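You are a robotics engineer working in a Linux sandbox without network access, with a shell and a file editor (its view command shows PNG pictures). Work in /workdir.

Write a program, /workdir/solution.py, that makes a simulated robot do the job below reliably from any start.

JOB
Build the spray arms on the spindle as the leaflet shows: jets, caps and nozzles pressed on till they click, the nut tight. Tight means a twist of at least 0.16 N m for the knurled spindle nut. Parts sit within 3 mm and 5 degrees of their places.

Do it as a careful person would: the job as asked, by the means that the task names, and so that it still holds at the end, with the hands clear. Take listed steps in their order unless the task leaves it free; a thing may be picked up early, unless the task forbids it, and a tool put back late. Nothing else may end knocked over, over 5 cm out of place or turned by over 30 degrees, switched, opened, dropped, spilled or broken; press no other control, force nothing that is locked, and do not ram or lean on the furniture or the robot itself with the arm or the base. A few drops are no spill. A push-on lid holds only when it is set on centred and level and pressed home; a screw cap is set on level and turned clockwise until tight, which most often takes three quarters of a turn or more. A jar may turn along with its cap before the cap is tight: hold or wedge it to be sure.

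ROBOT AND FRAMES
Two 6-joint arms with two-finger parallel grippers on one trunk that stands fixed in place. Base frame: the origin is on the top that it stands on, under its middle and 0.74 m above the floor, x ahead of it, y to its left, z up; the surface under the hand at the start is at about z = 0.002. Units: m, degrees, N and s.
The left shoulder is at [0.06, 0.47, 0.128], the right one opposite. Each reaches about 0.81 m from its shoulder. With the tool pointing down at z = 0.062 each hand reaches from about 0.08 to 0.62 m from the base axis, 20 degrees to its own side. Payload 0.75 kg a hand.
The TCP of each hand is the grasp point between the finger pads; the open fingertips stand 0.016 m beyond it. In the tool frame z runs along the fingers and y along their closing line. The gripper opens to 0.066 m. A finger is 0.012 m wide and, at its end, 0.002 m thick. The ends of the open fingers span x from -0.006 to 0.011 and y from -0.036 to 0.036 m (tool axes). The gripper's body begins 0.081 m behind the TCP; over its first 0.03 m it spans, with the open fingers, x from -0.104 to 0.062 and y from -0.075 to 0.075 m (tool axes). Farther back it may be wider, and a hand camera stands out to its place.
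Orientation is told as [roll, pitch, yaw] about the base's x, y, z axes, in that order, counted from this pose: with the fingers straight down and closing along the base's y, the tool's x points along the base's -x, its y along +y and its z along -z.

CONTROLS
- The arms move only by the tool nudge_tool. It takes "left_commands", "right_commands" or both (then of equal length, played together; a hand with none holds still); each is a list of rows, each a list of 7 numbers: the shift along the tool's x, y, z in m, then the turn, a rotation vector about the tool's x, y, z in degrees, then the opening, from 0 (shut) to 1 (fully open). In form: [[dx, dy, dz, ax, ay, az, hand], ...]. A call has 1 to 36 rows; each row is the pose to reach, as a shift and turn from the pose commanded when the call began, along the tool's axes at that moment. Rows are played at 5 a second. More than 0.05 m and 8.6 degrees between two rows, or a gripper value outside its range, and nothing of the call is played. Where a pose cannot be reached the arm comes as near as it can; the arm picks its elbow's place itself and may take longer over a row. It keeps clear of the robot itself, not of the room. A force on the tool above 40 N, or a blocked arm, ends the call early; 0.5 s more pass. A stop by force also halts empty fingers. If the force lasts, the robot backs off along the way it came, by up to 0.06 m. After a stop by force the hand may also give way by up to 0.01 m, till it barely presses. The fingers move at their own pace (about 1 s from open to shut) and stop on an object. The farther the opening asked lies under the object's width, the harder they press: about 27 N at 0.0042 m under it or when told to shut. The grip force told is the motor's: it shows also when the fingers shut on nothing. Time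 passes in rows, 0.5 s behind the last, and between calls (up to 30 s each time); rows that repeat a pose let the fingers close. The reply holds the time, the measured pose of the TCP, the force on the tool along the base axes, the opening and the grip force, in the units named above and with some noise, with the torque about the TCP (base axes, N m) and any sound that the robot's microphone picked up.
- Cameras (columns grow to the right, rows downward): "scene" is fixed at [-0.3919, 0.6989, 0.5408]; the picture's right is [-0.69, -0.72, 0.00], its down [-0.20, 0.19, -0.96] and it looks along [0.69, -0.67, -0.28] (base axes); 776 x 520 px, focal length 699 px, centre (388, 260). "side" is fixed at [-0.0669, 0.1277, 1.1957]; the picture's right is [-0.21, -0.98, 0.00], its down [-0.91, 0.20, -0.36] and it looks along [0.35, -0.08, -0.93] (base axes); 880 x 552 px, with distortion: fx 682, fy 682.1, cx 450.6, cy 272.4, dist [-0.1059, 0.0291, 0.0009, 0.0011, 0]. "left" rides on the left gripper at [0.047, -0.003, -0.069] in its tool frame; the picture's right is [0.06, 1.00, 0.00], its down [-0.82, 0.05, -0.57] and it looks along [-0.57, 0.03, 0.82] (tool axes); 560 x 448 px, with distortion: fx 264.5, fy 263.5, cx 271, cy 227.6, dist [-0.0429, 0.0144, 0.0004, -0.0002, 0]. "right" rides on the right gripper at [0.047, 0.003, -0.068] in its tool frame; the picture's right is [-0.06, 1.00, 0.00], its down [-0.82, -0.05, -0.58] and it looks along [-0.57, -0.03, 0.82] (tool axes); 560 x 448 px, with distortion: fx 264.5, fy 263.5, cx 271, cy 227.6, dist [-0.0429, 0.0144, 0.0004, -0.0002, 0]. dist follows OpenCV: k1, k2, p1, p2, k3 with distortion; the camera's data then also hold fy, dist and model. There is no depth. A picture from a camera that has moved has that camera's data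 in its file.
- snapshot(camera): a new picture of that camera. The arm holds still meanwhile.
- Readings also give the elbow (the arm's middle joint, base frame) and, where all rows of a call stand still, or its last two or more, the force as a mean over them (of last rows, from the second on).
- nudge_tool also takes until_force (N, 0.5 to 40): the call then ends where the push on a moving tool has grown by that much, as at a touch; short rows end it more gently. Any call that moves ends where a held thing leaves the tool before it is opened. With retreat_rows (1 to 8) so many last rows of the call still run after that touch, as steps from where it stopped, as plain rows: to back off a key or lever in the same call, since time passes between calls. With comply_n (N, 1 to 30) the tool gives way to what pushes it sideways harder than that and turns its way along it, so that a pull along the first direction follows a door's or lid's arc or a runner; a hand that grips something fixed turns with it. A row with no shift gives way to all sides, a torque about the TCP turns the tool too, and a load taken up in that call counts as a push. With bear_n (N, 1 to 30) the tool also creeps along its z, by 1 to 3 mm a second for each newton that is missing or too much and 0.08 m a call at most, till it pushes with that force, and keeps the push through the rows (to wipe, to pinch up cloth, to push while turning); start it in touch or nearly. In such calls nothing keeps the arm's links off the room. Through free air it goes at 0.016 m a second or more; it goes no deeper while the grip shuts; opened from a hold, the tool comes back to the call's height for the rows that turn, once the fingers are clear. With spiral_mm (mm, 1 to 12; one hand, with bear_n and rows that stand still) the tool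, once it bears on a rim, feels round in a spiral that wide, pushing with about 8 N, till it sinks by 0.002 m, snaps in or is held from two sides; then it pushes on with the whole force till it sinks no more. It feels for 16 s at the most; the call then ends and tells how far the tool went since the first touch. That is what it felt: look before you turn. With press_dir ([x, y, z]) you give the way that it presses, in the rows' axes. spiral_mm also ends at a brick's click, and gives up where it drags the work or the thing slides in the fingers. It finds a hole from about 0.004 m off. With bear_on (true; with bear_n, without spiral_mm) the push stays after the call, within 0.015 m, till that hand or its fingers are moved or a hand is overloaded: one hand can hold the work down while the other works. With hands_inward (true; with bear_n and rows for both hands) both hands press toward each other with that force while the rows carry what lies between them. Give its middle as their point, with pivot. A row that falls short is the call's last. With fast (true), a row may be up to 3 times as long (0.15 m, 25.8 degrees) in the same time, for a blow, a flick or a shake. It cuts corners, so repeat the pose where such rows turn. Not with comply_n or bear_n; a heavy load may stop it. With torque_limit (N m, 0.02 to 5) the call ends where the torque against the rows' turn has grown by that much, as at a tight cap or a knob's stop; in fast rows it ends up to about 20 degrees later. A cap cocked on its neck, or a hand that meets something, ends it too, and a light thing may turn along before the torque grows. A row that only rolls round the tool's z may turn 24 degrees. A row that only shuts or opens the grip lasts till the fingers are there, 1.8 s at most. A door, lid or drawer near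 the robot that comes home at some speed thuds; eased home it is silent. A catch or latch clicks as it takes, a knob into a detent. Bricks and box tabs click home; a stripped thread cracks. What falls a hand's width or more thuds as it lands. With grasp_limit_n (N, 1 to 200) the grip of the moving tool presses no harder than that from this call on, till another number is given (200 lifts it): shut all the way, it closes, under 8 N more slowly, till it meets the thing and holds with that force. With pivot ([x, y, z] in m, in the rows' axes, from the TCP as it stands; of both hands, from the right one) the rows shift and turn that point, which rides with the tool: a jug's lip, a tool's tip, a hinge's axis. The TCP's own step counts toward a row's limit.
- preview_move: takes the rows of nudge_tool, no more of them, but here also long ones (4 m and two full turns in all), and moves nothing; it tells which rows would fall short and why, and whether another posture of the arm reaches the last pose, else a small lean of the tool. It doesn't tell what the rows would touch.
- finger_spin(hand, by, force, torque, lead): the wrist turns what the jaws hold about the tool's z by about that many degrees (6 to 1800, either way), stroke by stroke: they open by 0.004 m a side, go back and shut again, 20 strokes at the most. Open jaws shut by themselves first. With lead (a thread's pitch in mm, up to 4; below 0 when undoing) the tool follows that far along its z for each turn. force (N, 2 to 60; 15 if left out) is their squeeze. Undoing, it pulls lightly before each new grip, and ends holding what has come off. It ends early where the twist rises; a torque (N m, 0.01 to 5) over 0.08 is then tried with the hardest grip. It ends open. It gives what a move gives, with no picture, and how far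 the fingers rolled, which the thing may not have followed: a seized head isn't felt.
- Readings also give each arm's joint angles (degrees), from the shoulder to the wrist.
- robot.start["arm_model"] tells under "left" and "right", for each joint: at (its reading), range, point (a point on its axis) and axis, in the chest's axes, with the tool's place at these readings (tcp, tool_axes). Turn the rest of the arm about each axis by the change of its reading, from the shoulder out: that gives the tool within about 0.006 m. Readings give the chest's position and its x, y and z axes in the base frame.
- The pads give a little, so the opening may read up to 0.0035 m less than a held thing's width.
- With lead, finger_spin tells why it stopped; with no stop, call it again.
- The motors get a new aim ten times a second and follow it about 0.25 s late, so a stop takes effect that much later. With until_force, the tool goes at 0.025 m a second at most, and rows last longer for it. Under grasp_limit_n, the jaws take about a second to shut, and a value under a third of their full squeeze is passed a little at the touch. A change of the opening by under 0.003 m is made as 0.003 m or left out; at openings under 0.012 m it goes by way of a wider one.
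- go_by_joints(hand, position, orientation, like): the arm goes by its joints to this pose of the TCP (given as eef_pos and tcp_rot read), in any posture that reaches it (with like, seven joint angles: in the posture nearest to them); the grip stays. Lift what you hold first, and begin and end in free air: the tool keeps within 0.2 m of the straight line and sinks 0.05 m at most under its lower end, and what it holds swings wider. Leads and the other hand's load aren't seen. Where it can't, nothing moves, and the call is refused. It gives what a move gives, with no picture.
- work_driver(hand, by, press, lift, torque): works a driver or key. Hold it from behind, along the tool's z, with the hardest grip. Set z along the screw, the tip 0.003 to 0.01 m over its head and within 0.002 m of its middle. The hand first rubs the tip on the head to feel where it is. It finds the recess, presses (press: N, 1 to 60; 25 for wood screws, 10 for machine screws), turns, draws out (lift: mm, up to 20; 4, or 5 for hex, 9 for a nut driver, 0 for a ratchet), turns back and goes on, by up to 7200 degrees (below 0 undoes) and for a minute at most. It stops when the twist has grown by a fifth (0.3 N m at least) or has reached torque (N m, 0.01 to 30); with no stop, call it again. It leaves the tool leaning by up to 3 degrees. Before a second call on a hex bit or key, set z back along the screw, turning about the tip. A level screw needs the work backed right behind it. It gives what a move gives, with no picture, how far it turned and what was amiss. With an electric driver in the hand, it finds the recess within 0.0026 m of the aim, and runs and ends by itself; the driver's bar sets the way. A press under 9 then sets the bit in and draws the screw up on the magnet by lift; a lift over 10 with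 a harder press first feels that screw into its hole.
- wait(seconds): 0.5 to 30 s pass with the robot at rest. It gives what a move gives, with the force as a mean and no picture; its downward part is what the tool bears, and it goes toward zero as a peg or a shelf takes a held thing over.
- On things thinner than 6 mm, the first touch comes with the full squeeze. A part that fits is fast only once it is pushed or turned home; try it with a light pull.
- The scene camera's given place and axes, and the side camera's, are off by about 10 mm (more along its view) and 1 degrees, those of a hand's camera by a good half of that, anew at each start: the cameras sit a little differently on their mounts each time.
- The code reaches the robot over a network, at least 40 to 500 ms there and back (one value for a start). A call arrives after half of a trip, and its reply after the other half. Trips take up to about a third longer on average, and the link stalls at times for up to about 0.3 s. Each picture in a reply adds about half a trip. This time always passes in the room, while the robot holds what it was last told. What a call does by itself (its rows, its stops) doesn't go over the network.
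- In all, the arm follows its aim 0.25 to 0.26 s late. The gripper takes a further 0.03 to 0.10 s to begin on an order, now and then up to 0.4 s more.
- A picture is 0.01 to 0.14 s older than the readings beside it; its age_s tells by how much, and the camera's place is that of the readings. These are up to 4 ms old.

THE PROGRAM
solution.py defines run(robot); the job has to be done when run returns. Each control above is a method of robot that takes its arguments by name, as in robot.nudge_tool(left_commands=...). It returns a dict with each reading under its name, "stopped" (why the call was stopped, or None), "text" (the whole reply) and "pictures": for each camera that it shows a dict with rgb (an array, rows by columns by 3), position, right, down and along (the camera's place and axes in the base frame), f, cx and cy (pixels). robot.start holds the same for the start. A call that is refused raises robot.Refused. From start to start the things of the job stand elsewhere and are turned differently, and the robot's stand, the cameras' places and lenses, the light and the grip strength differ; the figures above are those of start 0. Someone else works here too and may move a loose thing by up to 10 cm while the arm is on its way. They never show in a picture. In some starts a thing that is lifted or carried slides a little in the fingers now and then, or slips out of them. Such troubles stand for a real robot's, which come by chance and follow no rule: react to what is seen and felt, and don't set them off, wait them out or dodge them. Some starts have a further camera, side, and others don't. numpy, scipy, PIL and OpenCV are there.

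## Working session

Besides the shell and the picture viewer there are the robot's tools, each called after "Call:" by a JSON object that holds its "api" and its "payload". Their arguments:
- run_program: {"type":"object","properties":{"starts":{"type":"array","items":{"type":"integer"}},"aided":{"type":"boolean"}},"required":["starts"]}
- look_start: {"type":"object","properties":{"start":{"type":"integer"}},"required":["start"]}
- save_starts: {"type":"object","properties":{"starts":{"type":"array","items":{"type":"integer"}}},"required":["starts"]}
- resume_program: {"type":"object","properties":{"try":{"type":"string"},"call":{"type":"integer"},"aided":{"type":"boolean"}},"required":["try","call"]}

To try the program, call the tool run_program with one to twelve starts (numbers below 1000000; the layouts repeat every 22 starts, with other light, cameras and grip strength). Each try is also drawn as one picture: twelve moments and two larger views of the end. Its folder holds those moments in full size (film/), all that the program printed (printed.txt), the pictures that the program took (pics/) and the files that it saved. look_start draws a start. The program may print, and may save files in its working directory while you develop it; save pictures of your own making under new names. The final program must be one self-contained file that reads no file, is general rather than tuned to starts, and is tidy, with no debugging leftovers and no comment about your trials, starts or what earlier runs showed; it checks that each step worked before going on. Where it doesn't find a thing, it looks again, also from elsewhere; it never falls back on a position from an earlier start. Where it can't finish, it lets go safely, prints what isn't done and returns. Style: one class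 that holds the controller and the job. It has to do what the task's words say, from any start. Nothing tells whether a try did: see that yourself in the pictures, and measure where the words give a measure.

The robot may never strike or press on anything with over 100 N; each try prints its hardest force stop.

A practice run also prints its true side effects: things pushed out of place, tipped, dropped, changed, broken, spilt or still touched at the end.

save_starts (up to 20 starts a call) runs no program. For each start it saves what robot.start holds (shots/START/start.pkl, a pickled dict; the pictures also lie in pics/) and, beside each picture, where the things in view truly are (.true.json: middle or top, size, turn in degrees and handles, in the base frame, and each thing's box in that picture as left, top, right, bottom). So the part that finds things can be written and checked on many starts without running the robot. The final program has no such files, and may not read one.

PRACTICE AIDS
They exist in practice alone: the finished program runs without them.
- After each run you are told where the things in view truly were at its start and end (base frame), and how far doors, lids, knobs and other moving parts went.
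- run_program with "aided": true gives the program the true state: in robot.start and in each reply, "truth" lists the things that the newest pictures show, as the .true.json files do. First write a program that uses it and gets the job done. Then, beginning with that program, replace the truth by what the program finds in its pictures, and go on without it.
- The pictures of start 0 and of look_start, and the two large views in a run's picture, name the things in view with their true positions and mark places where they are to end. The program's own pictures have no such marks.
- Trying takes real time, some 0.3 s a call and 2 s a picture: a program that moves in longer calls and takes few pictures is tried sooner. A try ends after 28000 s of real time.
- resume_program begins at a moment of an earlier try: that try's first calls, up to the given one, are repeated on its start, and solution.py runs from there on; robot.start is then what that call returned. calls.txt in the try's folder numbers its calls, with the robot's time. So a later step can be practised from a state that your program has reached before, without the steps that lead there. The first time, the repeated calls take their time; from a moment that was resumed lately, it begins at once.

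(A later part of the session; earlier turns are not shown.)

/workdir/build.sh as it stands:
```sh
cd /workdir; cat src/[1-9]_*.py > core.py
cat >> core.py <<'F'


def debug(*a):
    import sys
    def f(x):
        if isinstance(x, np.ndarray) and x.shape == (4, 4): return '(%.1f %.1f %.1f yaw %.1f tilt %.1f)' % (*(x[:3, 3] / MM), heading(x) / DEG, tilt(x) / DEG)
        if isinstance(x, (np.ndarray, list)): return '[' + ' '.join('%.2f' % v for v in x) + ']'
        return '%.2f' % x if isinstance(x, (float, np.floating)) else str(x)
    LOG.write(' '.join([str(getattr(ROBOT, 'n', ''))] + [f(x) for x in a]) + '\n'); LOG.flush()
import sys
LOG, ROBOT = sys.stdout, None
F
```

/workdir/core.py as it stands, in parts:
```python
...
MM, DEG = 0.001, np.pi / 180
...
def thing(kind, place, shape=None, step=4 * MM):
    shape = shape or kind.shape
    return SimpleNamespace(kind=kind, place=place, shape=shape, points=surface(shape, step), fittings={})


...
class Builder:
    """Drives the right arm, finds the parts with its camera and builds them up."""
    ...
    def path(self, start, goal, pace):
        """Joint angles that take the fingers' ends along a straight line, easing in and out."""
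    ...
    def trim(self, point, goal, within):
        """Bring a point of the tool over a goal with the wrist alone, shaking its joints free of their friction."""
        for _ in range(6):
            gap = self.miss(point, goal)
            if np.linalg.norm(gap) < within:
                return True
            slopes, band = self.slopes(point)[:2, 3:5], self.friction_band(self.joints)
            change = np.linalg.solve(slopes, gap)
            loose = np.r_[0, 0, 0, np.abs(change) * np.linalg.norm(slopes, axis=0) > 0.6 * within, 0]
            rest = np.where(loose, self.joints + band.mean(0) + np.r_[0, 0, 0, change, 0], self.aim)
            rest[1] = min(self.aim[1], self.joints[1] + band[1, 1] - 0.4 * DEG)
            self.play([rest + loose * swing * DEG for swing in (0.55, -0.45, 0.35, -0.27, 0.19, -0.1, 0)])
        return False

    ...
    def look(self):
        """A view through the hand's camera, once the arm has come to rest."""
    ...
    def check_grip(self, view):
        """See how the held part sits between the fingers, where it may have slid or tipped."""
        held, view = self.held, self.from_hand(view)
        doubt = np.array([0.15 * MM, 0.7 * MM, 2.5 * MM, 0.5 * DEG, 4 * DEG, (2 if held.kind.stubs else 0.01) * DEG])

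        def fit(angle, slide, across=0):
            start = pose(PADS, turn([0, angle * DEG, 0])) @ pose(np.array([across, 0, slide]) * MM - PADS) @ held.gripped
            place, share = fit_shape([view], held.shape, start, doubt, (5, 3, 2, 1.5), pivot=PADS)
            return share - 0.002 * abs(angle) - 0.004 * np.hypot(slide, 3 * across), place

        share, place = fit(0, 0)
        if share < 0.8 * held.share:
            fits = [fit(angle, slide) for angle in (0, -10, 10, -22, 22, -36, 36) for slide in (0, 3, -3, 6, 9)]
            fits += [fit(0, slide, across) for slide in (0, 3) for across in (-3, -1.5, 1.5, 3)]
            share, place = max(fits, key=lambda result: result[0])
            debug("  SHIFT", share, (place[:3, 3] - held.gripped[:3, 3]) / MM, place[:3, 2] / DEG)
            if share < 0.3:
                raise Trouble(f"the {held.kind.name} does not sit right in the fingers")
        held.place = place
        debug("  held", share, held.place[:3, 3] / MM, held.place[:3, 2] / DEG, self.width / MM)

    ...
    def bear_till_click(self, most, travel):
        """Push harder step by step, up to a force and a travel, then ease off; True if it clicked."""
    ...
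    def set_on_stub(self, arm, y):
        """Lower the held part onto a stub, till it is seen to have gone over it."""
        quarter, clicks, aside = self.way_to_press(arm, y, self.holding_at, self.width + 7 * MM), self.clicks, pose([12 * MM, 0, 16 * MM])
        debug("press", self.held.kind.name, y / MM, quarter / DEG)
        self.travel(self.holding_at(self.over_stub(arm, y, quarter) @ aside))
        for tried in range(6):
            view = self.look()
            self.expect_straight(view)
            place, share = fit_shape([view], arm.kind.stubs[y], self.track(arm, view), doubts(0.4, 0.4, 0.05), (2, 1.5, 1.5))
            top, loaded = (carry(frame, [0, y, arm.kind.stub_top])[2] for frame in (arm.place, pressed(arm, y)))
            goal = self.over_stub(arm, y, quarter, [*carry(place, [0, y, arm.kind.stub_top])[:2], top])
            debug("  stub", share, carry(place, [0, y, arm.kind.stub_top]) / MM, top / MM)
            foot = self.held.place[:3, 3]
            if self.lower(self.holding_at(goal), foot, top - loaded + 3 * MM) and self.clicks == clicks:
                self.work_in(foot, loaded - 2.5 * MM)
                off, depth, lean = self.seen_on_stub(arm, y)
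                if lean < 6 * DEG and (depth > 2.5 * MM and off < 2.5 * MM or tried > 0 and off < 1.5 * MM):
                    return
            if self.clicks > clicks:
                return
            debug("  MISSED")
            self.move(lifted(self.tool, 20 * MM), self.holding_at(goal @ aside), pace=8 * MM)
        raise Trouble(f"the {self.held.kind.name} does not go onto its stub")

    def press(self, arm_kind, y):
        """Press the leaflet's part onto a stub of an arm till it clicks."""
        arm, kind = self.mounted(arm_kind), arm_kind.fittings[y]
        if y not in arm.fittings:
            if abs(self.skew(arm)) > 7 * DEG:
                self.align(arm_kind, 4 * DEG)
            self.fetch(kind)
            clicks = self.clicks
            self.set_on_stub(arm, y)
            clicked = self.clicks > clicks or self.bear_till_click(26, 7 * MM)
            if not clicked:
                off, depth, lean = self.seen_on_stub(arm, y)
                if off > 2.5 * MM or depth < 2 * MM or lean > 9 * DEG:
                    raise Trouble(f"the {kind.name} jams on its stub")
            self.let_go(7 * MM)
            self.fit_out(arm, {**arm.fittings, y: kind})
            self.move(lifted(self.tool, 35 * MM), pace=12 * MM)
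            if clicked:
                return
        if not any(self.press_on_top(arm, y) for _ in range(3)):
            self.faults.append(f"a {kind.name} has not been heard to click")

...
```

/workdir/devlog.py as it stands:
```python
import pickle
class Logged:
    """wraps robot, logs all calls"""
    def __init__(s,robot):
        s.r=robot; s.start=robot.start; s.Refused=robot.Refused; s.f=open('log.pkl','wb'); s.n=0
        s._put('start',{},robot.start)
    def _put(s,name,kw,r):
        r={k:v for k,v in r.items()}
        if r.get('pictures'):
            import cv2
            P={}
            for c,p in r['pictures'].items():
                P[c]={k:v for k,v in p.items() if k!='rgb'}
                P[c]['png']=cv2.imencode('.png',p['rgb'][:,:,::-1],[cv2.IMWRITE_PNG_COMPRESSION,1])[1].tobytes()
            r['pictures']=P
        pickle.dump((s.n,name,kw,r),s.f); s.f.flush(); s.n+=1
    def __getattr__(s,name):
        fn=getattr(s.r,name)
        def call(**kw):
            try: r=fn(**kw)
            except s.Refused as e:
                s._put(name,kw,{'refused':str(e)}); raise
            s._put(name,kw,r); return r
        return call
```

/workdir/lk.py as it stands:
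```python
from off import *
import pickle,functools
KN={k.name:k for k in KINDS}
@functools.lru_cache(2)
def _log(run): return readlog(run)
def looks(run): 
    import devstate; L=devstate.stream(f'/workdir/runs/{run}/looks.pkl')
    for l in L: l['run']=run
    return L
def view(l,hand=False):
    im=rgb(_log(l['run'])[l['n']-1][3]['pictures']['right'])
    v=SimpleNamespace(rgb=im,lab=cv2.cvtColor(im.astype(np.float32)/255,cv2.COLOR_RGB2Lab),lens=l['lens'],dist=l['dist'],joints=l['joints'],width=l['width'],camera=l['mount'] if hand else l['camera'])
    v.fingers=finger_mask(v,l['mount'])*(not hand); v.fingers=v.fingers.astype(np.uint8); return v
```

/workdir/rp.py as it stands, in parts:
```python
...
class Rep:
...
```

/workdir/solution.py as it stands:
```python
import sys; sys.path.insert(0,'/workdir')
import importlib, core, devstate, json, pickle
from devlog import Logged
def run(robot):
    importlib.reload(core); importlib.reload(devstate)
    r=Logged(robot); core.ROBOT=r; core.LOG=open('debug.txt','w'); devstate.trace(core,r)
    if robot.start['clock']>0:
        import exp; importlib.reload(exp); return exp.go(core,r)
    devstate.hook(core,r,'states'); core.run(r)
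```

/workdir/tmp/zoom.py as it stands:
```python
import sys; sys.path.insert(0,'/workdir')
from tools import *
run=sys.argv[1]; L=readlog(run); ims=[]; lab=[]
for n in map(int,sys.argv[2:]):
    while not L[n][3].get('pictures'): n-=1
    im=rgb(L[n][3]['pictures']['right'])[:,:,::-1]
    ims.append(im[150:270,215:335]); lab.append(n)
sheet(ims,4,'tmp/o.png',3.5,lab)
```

View /workdir/runs/031_start8/film.png

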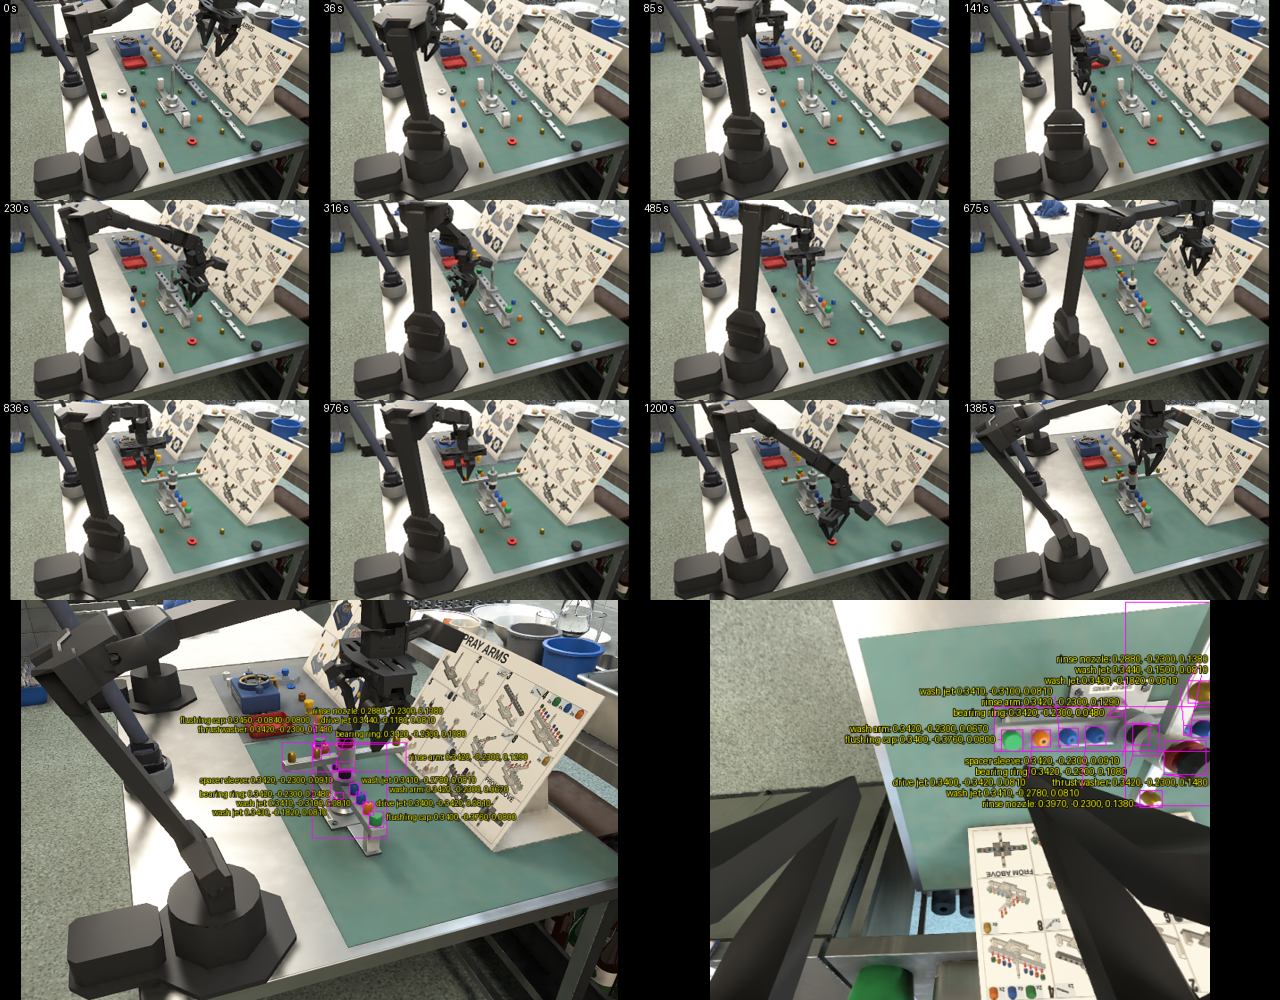

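```bash
cd /workdir; awk '$1>=625 && $1<=1012' runs/031_start8/debug.txt | grep -vE "seen|at grip|pick|left" | cut -c1-130
```

```text
625   held 0.90 [4.51 0.42 17.93] [-0.46 -0.26 -57.29] 13.50
625 press rinse nozzle -100.00 0.00
628   held 0.92 [4.49 0.44 17.86] [-0.15 -0.25 -57.30] 13.50
628   track 0.74 (335.4 -220.4 111.8 yaw 91.2 tilt 0.0)
628   stub 0.73 [434.93 -218.12 135.57] 135.70
633   miss [0.25 -0.27]
634   sink [-0.31 1.42 -4.76] False 5.10
635   sink [-0.20 1.50 -6.33] False 2.90
636   sink [-0.20 1.60 -6.43] False 5.90
637   sink [-0.45 2.09 -7.01] False 6.80
638   sink [-0.45 2.29 -7.11] True 11.40
640   held 0.92 [4.53 0.42 17.99] [-0.60 -0.27 -57.29] 13.50
640   track 0.78 (334.3 -220.3 112.4 yaw 92.4 tilt 2.3)
640   on stub [0.58 0.41 -3.80] 1.77
641   bear 6 [435.05 -214.65 128.71] 13.20 0
642   bear 10 [434.72 -214.65 127.23] 13.30 0
643   bear 14 [434.62 -214.52 123.65] 17.10 1
660   gripped 0.92 [2.64 0.53 19.64] [0.50 -0.03 -57.29] [0.04 -0.17 -0.02]
663   held 0.86 [2.61 0.52 19.58] [0.79 -0.03 -57.29] 13.30
663 press rinse nozzle 100.00 0.00
666   held 0.96 [2.60 0.54 19.68] [0.73 -0.08 -57.29] 13.30
666   track 0.59 (334.8 -220.4 111.7 yaw 93.1 tilt 0.1)
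666   stub 0.80 [234.85 -225.27 135.47] 135.70
669   miss [0.15 0.41]
670   sink [0.39 0.15 -3.86] False 6.30
671   sink [0.36 0.56 -4.14] True 4.60
672   wiggle 1.17
673   wiggle 0.91
675   held 0.83 [1.98 0.39 19.08] [6.19 -0.19 -56.96] 13.30
675   track 0.70 (334.9 -220.1 112.5 yaw 90.1 tilt 2.5)
675   on stub [-2.52 -2.01 -0.40] 5.48
675   MISSED
678   SHIFT 0.76 [-0.90 -0.15 -1.14] [8.31 -0.08 -56.69]
678   held 0.76 [1.73 0.39 18.51] [8.31 -0.08 -56.69] 13.30
678 TROUBLE the rinse nozzle has shifted in the fingers
680 set down (252.0 -122.0 0.5 yaw 120.0 tilt 0.1) (250.1 -118.0 18.6 yaw 120.0 tilt 171.7)
702   gripped 0.92 [5.03 0.52 19.04] [-0.04 0.04 -57.30] [0.01 -0.18 0.05]
705   held 0.88 [5.03 0.55 18.93] [-0.07 0.09 -57.30] 13.50
705 press rinse nozzle 100.00 0.00
708   held 0.90 [4.97 0.56 19.00] [0.31 0.02 -57.29] 13.50
708   track 0.70 (334.5 -220.2 112.1 yaw 89.7 tilt 0.1)
708   stub 0.60 [234.71 -219.39 135.96] 135.70
713   miss [-0.08 -0.16]
714   sink [-0.49 0.99 -3.95] False 6.30
715   sink [-0.54 0.92 -4.74] True 7.00
716   wiggle 0.30
717   wiggle -0.00
719   held 0.90 [5.07 0.55 19.16] [-0.53 0.04 -57.29] 13.50
719   track 0.76 (334.6 -220.2 112.8 yaw 89.0 tilt 2.1)
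719   on stub [0.24 -0.19 -2.79] 2.47
720   bear 6 [234.56 -217.01 131.92] 11.80 0
721   bear 10 [234.46 -216.86 131.52] 12.10 0
722   bear 14 [234.45 -217.00 131.21] 17.80 0
723   bear 18 [234.67 -217.21 129.71] 21.40 0
724   bear 22 [234.38 -218.08 126.28] 22.60 0
725   bear 26 [234.58 -218.58 121.60] 24.80 0
728   SHIFT 0.51 [1.11 -0.66 -3.77] [-22.56 -0.04 -52.67]
728   held 0.51 [6.14 -0.14 15.27] [-22.56 -0.04 -52.67] 13.30
728   track 0.70 (335.0 -220.0 112.5 yaw 88.2 tilt 2.5)
728   on stub [-1.21 -0.51 -7.35] 24.98
728 TROUBLE the rinse nozzle jams on its stub
730 set down (254.0 -116.0 4.2 yaw 0.0 tilt 0.0) (253.6 -115.9 20.7 yaw -0.0 tilt 156.8)
750   gripped 0.94 [3.91 0.44 20.67] [0.21 -0.03 -57.30] [-0.27 -0.26 -0.01]
753   held 0.92 [3.90 0.44 20.72] [0.17 0.01 -57.30] 13.50
753 press rinse nozzle 100.00 0.00
756   held 0.92 [3.87 0.48 20.64] [0.39 -0.03 -57.29] 13.50
756   track 0.74 (333.9 -220.3 112.0 yaw 88.5 tilt 0.0)
756   stub 0.70 [233.99 -217.44 135.66] 135.70
760   miss [-0.00 -0.42]
761   sink [0.23 0.26 -4.64] False 1.40
762   sink [0.24 0.46 -5.32] False 3.50
763   sink [0.40 0.93 -5.80] False 7.60
764   sink [0.39 1.08 -6.10] True 11.50
766   held 0.90 [2.89 0.55 20.41] [7.66 -0.10 -56.78] 13.50
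766   track 0.80 (334.7 -220.4 112.7 yaw 87.1 tilt 2.2)
766   on stub [0.22 -0.23 -2.81] 6.02
766   MISSED
769   held 0.90 [2.86 0.54 20.44] [7.82 -0.11 -56.76] 13.50
769 TROUBLE the rinse nozzle has shifted in the fingers
771 set down (238.0 -116.0 0.5 yaw -0.0 tilt 0.1) (243.6 -116.5 20.4 yaw -0.0 tilt 172.2)
791   gripped 0.92 [4.31 0.40 20.79] [-0.59 0.03 -57.29] [0.13 -0.30 0.01]
794   held 0.90 [4.29 0.40 20.76] [-0.54 0.09 -57.29] 13.50
794 press rinse nozzle 100.00 0.00
797   held 0.92 [4.25 0.44 20.65] [-0.10 0.06 -57.30] 13.50
797   track 0.70 (334.0 -220.4 112.0 yaw 88.4 tilt 0.1)
797   stub 0.77 [234.01 -217.32 135.69] 135.70
802   miss [-0.31 -0.16]
803   sink [0.25 0.46 -4.64] False 3.30
804   sink [0.41 0.39 -5.23] False 2.20
805   sink [0.27 0.46 -5.82] True 7.60
807   held 0.90 [4.34 0.44 20.77] [-0.71 0.05 -57.29] 13.50
807   track 0.77 (335.5 -220.0 112.1 yaw 88.1 tilt 2.8)
807   on stub [-0.17 0.25 -1.21] 1.68
807   MISSED
810   held 0.92 [4.25 0.46 20.63] [-0.15 0.02 -57.30] 13.50
810   track 0.67 (334.4 -220.0 111.9 yaw 88.2 tilt 0.1)
810   stub 0.83 [234.49 -216.58 135.53] 135.70
815   miss [-0.21 0.07]
816   sink [-0.30 0.47 -3.22] False 5.20
817   sink [-0.25 0.39 -4.71] True 5.50
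818   wiggle 0.30
819   wiggle 0.20
821   held 0.94 [4.34 0.53 20.76] [-0.70 0.03 -57.29] 13.50
821   track 0.75 (335.3 -220.0 112.2 yaw 87.9 tilt 2.8)
821   on stub [-0.25 0.24 -0.91] 2.35
822   bear 6 [234.70 -216.12 133.57] 8.10 0
823   bear 10 [234.63 -216.38 133.15] 15.60 0
824   bear 14 [234.70 -216.31 132.46] 15.30 0
825   bear 18 [234.57 -216.53 131.68] 19.10 0
826   bear 22 [234.71 -216.56 128.72] 21.10 0
827   bear 26 [234.53 -218.21 122.41] 19.70 0
830   SHIFT 0.51 [2.63 -0.35 -1.59] [-20.06 -0.03 -53.67]
830   held 0.51 [6.94 0.05 19.20] [-20.06 -0.03 -53.67] 12.50
830   track 0.74 (334.6 -220.3 112.9 yaw 88.3 tilt 2.5)
830   on stub [-2.42 -0.52 -11.94] 22.87
830 TROUBLE the rinse nozzle jams on its stub
832 set down (240.0 -116.0 0.5 yaw 0.0 tilt 0.0) (239.8 -116.0 20.9 yaw -0.0 tilt 159.5)
851   gripped 0.96 [3.95 0.53 18.29] [0.17 -0.00 -57.30] [0.05 -0.17 0.04]
854   held 0.94 [3.94 0.54 18.33] [0.16 0.00 -57.30] 13.00
854 press rinse nozzle 100.00 0.00
857   held 0.94 [3.92 0.56 18.35] [0.32 -0.01 -57.29] 13.00
857   track 0.69 (334.1 -220.4 112.0 yaw 89.9 tilt 0.1)
857   stub 0.73 [234.01 -219.95 135.53] 135.70
861   miss [0.14 -0.29]
862   sink [0.26 0.43 -3.32] False 2.80
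863   sink [0.24 0.74 -3.80] True 7.60
864   wiggle 1.34
865   wiggle 1.36
867   held 0.96 [4.38 0.49 18.67] [-4.25 0.01 -57.14] 13.00
867   track 0.67 (334.8 -220.3 112.6 yaw 92.9 tilt 2.4)
867   on stub [6.52 -0.68 -1.20] 5.90
867   MISSED
870   held 0.98 [4.37 0.48 18.58] [-4.07 0.02 -57.15] 13.00
870   track 0.66 (334.2 -220.5 112.0 yaw 93.2 tilt 0.2)
870   stub 0.73 [234.57 -225.77 135.84] 135.70
874   miss [0.32 -0.03]
875   sink [-0.24 0.14 -4.43] False 4.00
876   sink [-0.53 0.90 -5.97] False 3.40
877   sink [-0.53 1.09 -6.07] True 7.90
879   held 0.93 [4.41 0.46 18.68] [-4.41 0.02 -57.13] 13.00
879   track 0.71 (335.1 -220.1 112.3 yaw 92.6 tilt 2.9)
879   on stub [0.03 0.22 -1.44] 2.18
880   bear 6 [234.36 -224.17 131.23] 7.60 0
881   bear 10 [234.35 -224.21 131.12] 11.00 0
882   bear 14 [234.53 -224.33 130.43] 16.20 0
883   bear 18 [234.64 -224.67 129.72] 19.50 0
884   bear 22 [234.86 -226.24 127.40] 21.00 0
885   bear 26 [234.70 -226.96 123.03] 22.70 0
888   SHIFT 0.72 [0.14 -0.07 -5.20] [-3.18 0.01 -57.21]
888   held 0.72 [4.09 0.46 13.09] [-3.18 0.01 -57.21] 12.50
888   track 0.66 (335.0 -220.2 112.5 yaw 91.9 tilt 2.7)
888   on stub [-1.20 0.14 -4.11] 1.87
893   track 0.67 (334.8 -220.1 111.8 yaw 91.7 tilt 0.2)
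893 top rinse nozzle 100.00 0.00 0.92 0.85 [0.37 100.43 19.78] (234.7 -223.0 131.8 yaw 91.8 tilt 4.7)
897   miss [-0.02 0.18]
898   sink [0.53 0.87 -2.37] False 0.70
899   sink [0.52 0.91 -5.52] False 0.50
900   sink [0.52 1.01 -5.62] False 4.80
901   sink [0.50 1.21 -6.20] True 6.50
902   bear 6 [235.59 -223.04 142.70] 10.60 0
903   bear 10 [235.58 -223.12 142.51] 11.40 0
904   bear 14 [235.46 -223.11 142.24] 14.90 0
905   bear 18 [235.79 -223.03 141.22] 21.40 0
906   bear 22 [235.50 -222.94 138.56] 20.90 1
922   gripped 0.92 [4.56 0.42 21.25] [-0.19 0.11 -57.30] [-0.21 -0.28 0.00]
925   held 0.88 [4.57 0.43 21.11] [-0.20 0.17 -57.30] 13.30
925 press rinse nozzle -55.00 0.00
928   held 0.94 [4.52 0.44 21.13] [0.18 0.14 -57.30] 13.30
928   track 0.76 (335.1 -220.2 111.6 yaw 91.9 tilt 0.2)
928   stub 0.79 [390.03 -218.30 135.47] 135.70
931   miss [-0.01 -0.08]
932   sink [-0.49 0.55 -2.92] False 1.00
933   sink [-0.50 0.75 -3.22] False 3.90
934   sink [-0.76 0.74 -3.98] False 4.60
935   sink [-0.76 0.84 -4.18] False 7.70
936   sink [-0.32 1.35 -5.35] False 8.60
937   sink [-0.33 1.54 -5.65] True 11.70
939   held 0.92 [4.59 0.42 21.18] [-0.36 0.01 -57.29] 13.30
939   track 0.77 (334.0 -220.6 112.2 yaw 94.0 tilt 2.1)
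939   on stub [-0.08 -0.31 -3.98] 1.53
940   bear 6 [390.36 -215.86 134.04] 11.20 0
941   bear 10 [390.14 -215.80 133.83] 14.90 0
942   bear 14 [390.45 -215.60 132.83] 21.60 0
943   bear 18 [390.18 -215.34 130.95] 20.50 0
944   bear 22 [389.49 -215.59 124.09] 19.10 1
959   gripped 0.93 [3.82 0.49 18.24] [-0.29 0.02 -57.30] [0.01 -0.21 0.03]
962   held 0.98 [3.82 0.47 18.14] [-0.24 0.05 -57.30] 13.30
962 press rinse nozzle 55.00 0.00
965   held 0.94 [3.79 0.49 18.12] [0.05 0.04 -57.30] 13.30
965   track 0.73 (334.1 -220.3 112.2 yaw 95.0 tilt 0.7)
965   stub 0.97 [279.41 -224.90 136.48] 135.70
970   miss [-0.07 -0.25]
971   sink [-0.09 1.12 -3.33] False 3.40
972   sink [-0.15 1.30 -3.81] False 5.40
973   sink [-0.19 1.37 -4.00] False 6.20
974   sink [-0.17 1.70 -4.68] True 8.40
976   held 0.95 [4.22 0.38 18.47] [-4.16 0.00 -57.14] 13.30
976   track 0.74 (335.0 -220.6 112.1 yaw 93.6 tilt 1.5)
976   on stub [0.32 0.25 -3.84] 4.43
977   bear 6 [279.71 -223.20 132.04] 7.60 0
978   bear 10 [279.61 -223.01 131.85] 14.40 0
979   bear 14 [279.70 -223.06 131.24] 17.90 0
980   bear 18 [279.55 -222.79 129.86] 21.90 0
981   bear 22 [279.54 -222.61 126.60] 20.30 0
982   bear 26 [280.00 -223.03 123.78] 25.40 0
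985   SHIFT 0.83 [0.26 -0.19 -5.62] [-6.75 0.02 -56.90]
985   held 0.83 [4.09 0.30 12.62] [-6.75 0.02 -56.90] 12.50
985   track 0.73 (335.3 -220.5 112.0 yaw 93.2 tilt 1.4)
985   on stub [0.37 0.29 -6.13] 7.36
990   track 0.72 (335.1 -220.7 111.7 yaw 92.3 tilt 0.4)
990 top rinse nozzle 55.00 0.00 0.94 0.81 [-0.24 55.21 18.84] (280.0 -222.8 130.8 yaw 92.2 tilt 4.9)
996   miss [-0.15 0.06]
997   sink [-0.13 0.04 -1.33] False 0.30
998   sink [-0.95 0.05 -2.89] False -0.40
999   sink [-1.07 0.10 -3.10] False 6.00
1000   sink [-0.97 0.24 -3.19] True 7.80
1001   bear 6 [279.06 -221.00 144.78] 11.20 0
1002   bear 10 [279.06 -221.00 144.78] 14.80 0
1003   bear 14 [279.44 -222.04 144.18] 16.70 0
1004   bear 18 [279.33 -222.09 141.73] 18.60 1
```

```bash
cd /workdir; python tmp/zoom.py 031_start8 675 719 728 766 807 821 830 867 879 888 939 985 && echo ok
```

```text
ok
```

View /workdir/tmp/o.png

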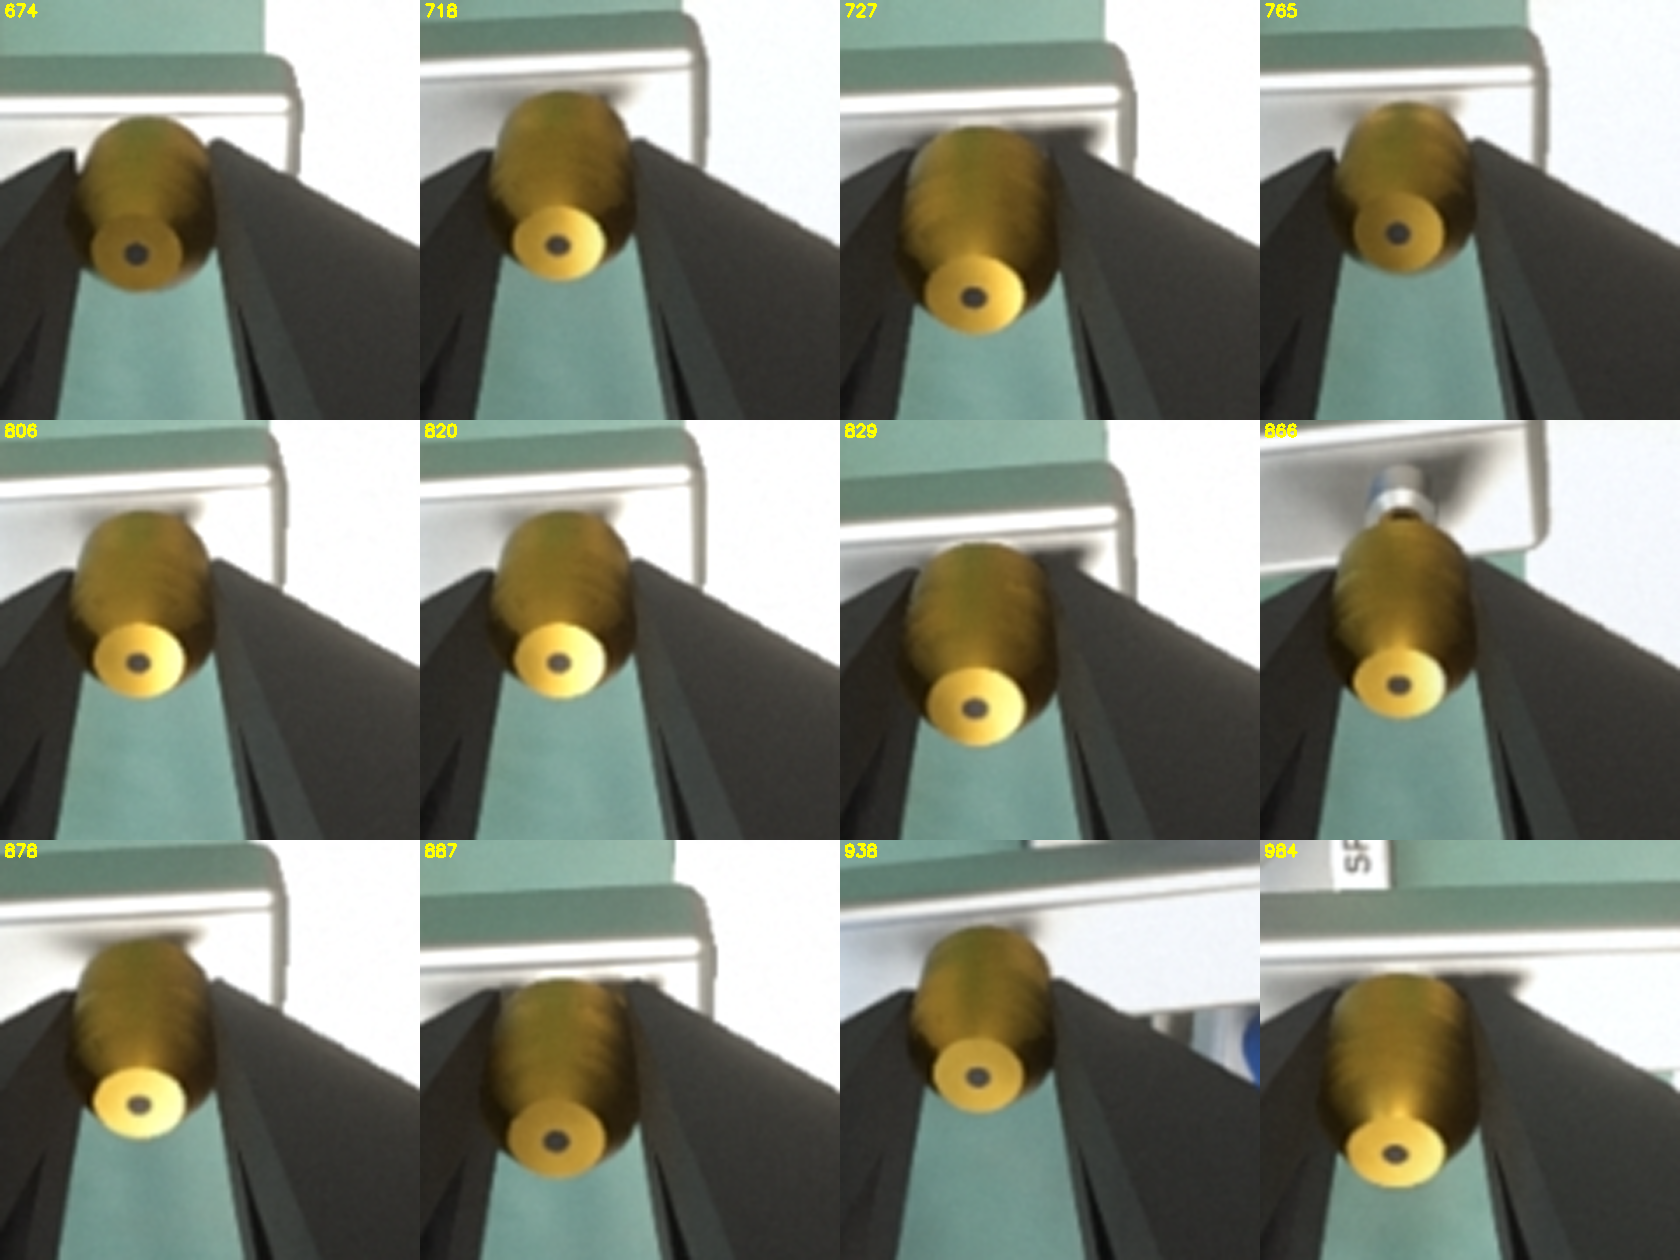

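```bash
cd /workdir; ls -la --time-style=full-iso runs/031_start8 | head -20; python - <<'E'
p='src/9_job.py'; s=open(p).read()
s=s.replace("for slide in (0, 3, -3, 6, 9)]","for slide in (0, 3, -3, 6, -6, 9, -9)]")
s=s.replace("if lean < 6 * DEG and (depth > 2.5 * MM and off < 2.5 * MM or tried > 0 and off < 1.5 * MM):","if lean < 9 * DEG and off < (2.5 if depth > 2.5 * MM else 1.2) * MM:")
s=s.replace("for tried in range(6):\n            view = self.look()\n            self.expect_straight","for _ in range(6):\n            view = self.look()\n            self.expect_straight")
s=s.replace("self.bear_till_click(26, 7 * MM)","self.bear_till_click(26, 4.5 * MM)")
s=s.replace("if off > 2.5 * MM or depth < 2 * MM or lean > 9 * DEG:","if off > 2.5 * MM or depth < 1 * MM or lean > 10 * DEG:")
open(p,'w').write(s)
E
sh build.sh; cat > tmp/hf2.py <<'E'
import sys; sys.path.insert(0,'/workdir')
from lk import *
import core,io
np.set_printoptions(precision=2,suppress=True)
run=sys.argv[1]; Ls=looks(run)
for n in map(int,sys.argv[2:]):
    i=next(i for i,l in enumerate(Ls) if l['n']==n); l=Ls[i]
    j=i
    while Ls[j-1]['held']: j-=1
    b=core.Builder.__new__(core.Builder); b.mount=l['mount']; b.width=l['width']
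    k={k.name:k for k in core.KINDS}[l['held'][0]]; b.held=core.thing(k,l['held'][1]); b.held.gripped=Ls[j]['held'][1]; b.held.share=.92
    b.check_grip(view(l))
E
python tmp/hf2.py 031_start8 728 830 888 985 678 2>&1 | tail -12
```

```text
total 77448
drwxr-xr-x  5 agent agent     4096 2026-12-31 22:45:09.636985260 +0000 .
drwxr-xr-x 46 agent agent     4096 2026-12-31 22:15:12.172919564 +0000 ..
-rw-r--r--  1 agent agent    24964 1970-01-01 00:00:00.000000000 +0000 calls.txt
-rw-r--r--  1 agent agent    30092 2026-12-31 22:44:33.116983925 +0000 debug.txt
drwxr-xr-x  2 agent agent     4096 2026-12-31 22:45:09.540985257 +0000 film
-rw-r--r--  1 agent agent  1865931 1970-01-01 00:00:00.000000000 +0000 film.png
-rw-r--r--  1 agent agent 76448863 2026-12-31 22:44:34.889850461 +0000 log.pkl
-rw-r--r--  1 agent agent   513237 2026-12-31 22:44:33.068983924 +0000 looks.pkl
drwxr-xr-x  2 agent agent    20480 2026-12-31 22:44:33.036945172 +0000 pics
-rw-r--r--  1 agent agent      218 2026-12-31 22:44:34.889850461 +0000 printed.txt
-rw-r--r--  1 agent agent      420 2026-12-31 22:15:12.181136427 +0000 solution.py
drwxr-xr-x  2 agent agent     4096 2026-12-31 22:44:33.120983925 +0000 states
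-rw-r--r--  1 agent agent   351037 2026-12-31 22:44:34.889850461 +0000 trace.pkl
   SHIFT 0.89 [-0.03 0.01 -7.66] [-0.02 0.08 -57.30]
   held 0.89 [5.00 0.53 11.38] [-0.02 0.08 -57.30] 13.30
   SHIFT 0.95 [-0.04 0.09 -7.46] [0.46 0.08 -57.29]
   held 0.95 [4.27 0.49 13.33] [0.46 0.08 -57.29] 12.50
   SHIFT 0.74 [-0.03 0.11 -6.63] [1.32 0.01 -57.28]
   held 0.74 [3.92 0.64 11.67] [1.32 0.01 -57.28] 12.50
   SHIFT 0.87 [-0.02 -0.23 -5.40] [-6.14 0.01 -56.97]
   held 0.87 [3.80 0.26 12.84] [-6.14 0.01 -56.97] 12.50
   SHIFT 0.76 [-0.90 -0.15 -1.14] [8.31 -0.08 -56.69]
   held 0.76 [1.73 0.39 18.51] [8.31 -0.08 -56.69] 13.30
```

```bash
cd /workdir; for r in runs/025_* runs/023_* runs/022_*; do echo $r $(stat -c '%y' $r/solution.py | cut -c12-19) $(stat -c '%y' $r/log.pkl | cut -c12-19) $(wc -l < $r/calls.txt) $(ls $r/pics | wc -l); done; ls runs/031_start8/pics | wc -l; df -h /workdir | tail -1; du -sh runs; nproc; uptime
```

```text
runs/025_start15 16:38:28 17:16:10 1221 490
runs/025_start2 16:38:29 17:13:56 994 458
runs/025_start5 16:38:28 17:09:59 998 460
runs/025_start8 16:38:27 17:27:10 1406 452
runs/023_start2 14:33:52 15:06:50 953 476
runs/023_start7 14:33:51 15:20:40 1132 564
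runs/023_start8 14:33:52 14:47:26 565 266
runs/022_start10 04:51:11 04:52:07 50 58
runs/022_start12 04:50:41 04:51:39 50 58
runs/022_start13 04:50:59 04:51:58 50 58
runs/022_start15 04:51:11 04:52:13 50 58
runs/022_start16 04:50:55 04:52:02 50 58
runs/022_start2 04:50:58 04:52:06 50 58
runs/022_start21 04:50:57 04:52:01 50 58
runs/022_start5 04:50:42 04:51:44 50 58
runs/022_start7 04:50:40 04:51:49 50 58
runs/022_start8 04:50:42 04:51:40 50 58
466
/dev/vda        252G  4.1G   78G   5% /
2.1G	runs
2
 00:00:04 up 20:24,  0 users,  load average: 0.08, 0.03, 0.01
```

```bash
cd /workdir; free -m; cat > tmp/mem.py <<'E'
import sys,io,time,resource; sys.path.insert(0,'/workdir')
import rp, core
R=rp.Rep(sys.argv[1],int(sys.argv[2])); core.ROBOT=R; core.LOG=io.StringIO()
R.L=R.L[:int(sys.argv[2])+1]
print('base',resource.getrusage(0).ru_maxrss/1024)
t=time.process_time()
try: core.run(R)
except rp.End: pass
print(R.n,'cpu',time.process_time()-t,'peak MB',resource.getrusage(0).ru_maxrss/1024)
E
python tmp/mem.py 031_start8 85;  python tmp/mem.py 031_start8 640
```

```text
               total        used        free      shared  buff/cache   available
Mem:            3984         345        3480          13         388        3638
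Swap:              0           0           0
base 164.74609375
85 cpu 15.564463145000001 peak MB 395.39453125
base 164.6640625
640 cpu 29.190435502 peak MB 422.9140625
```

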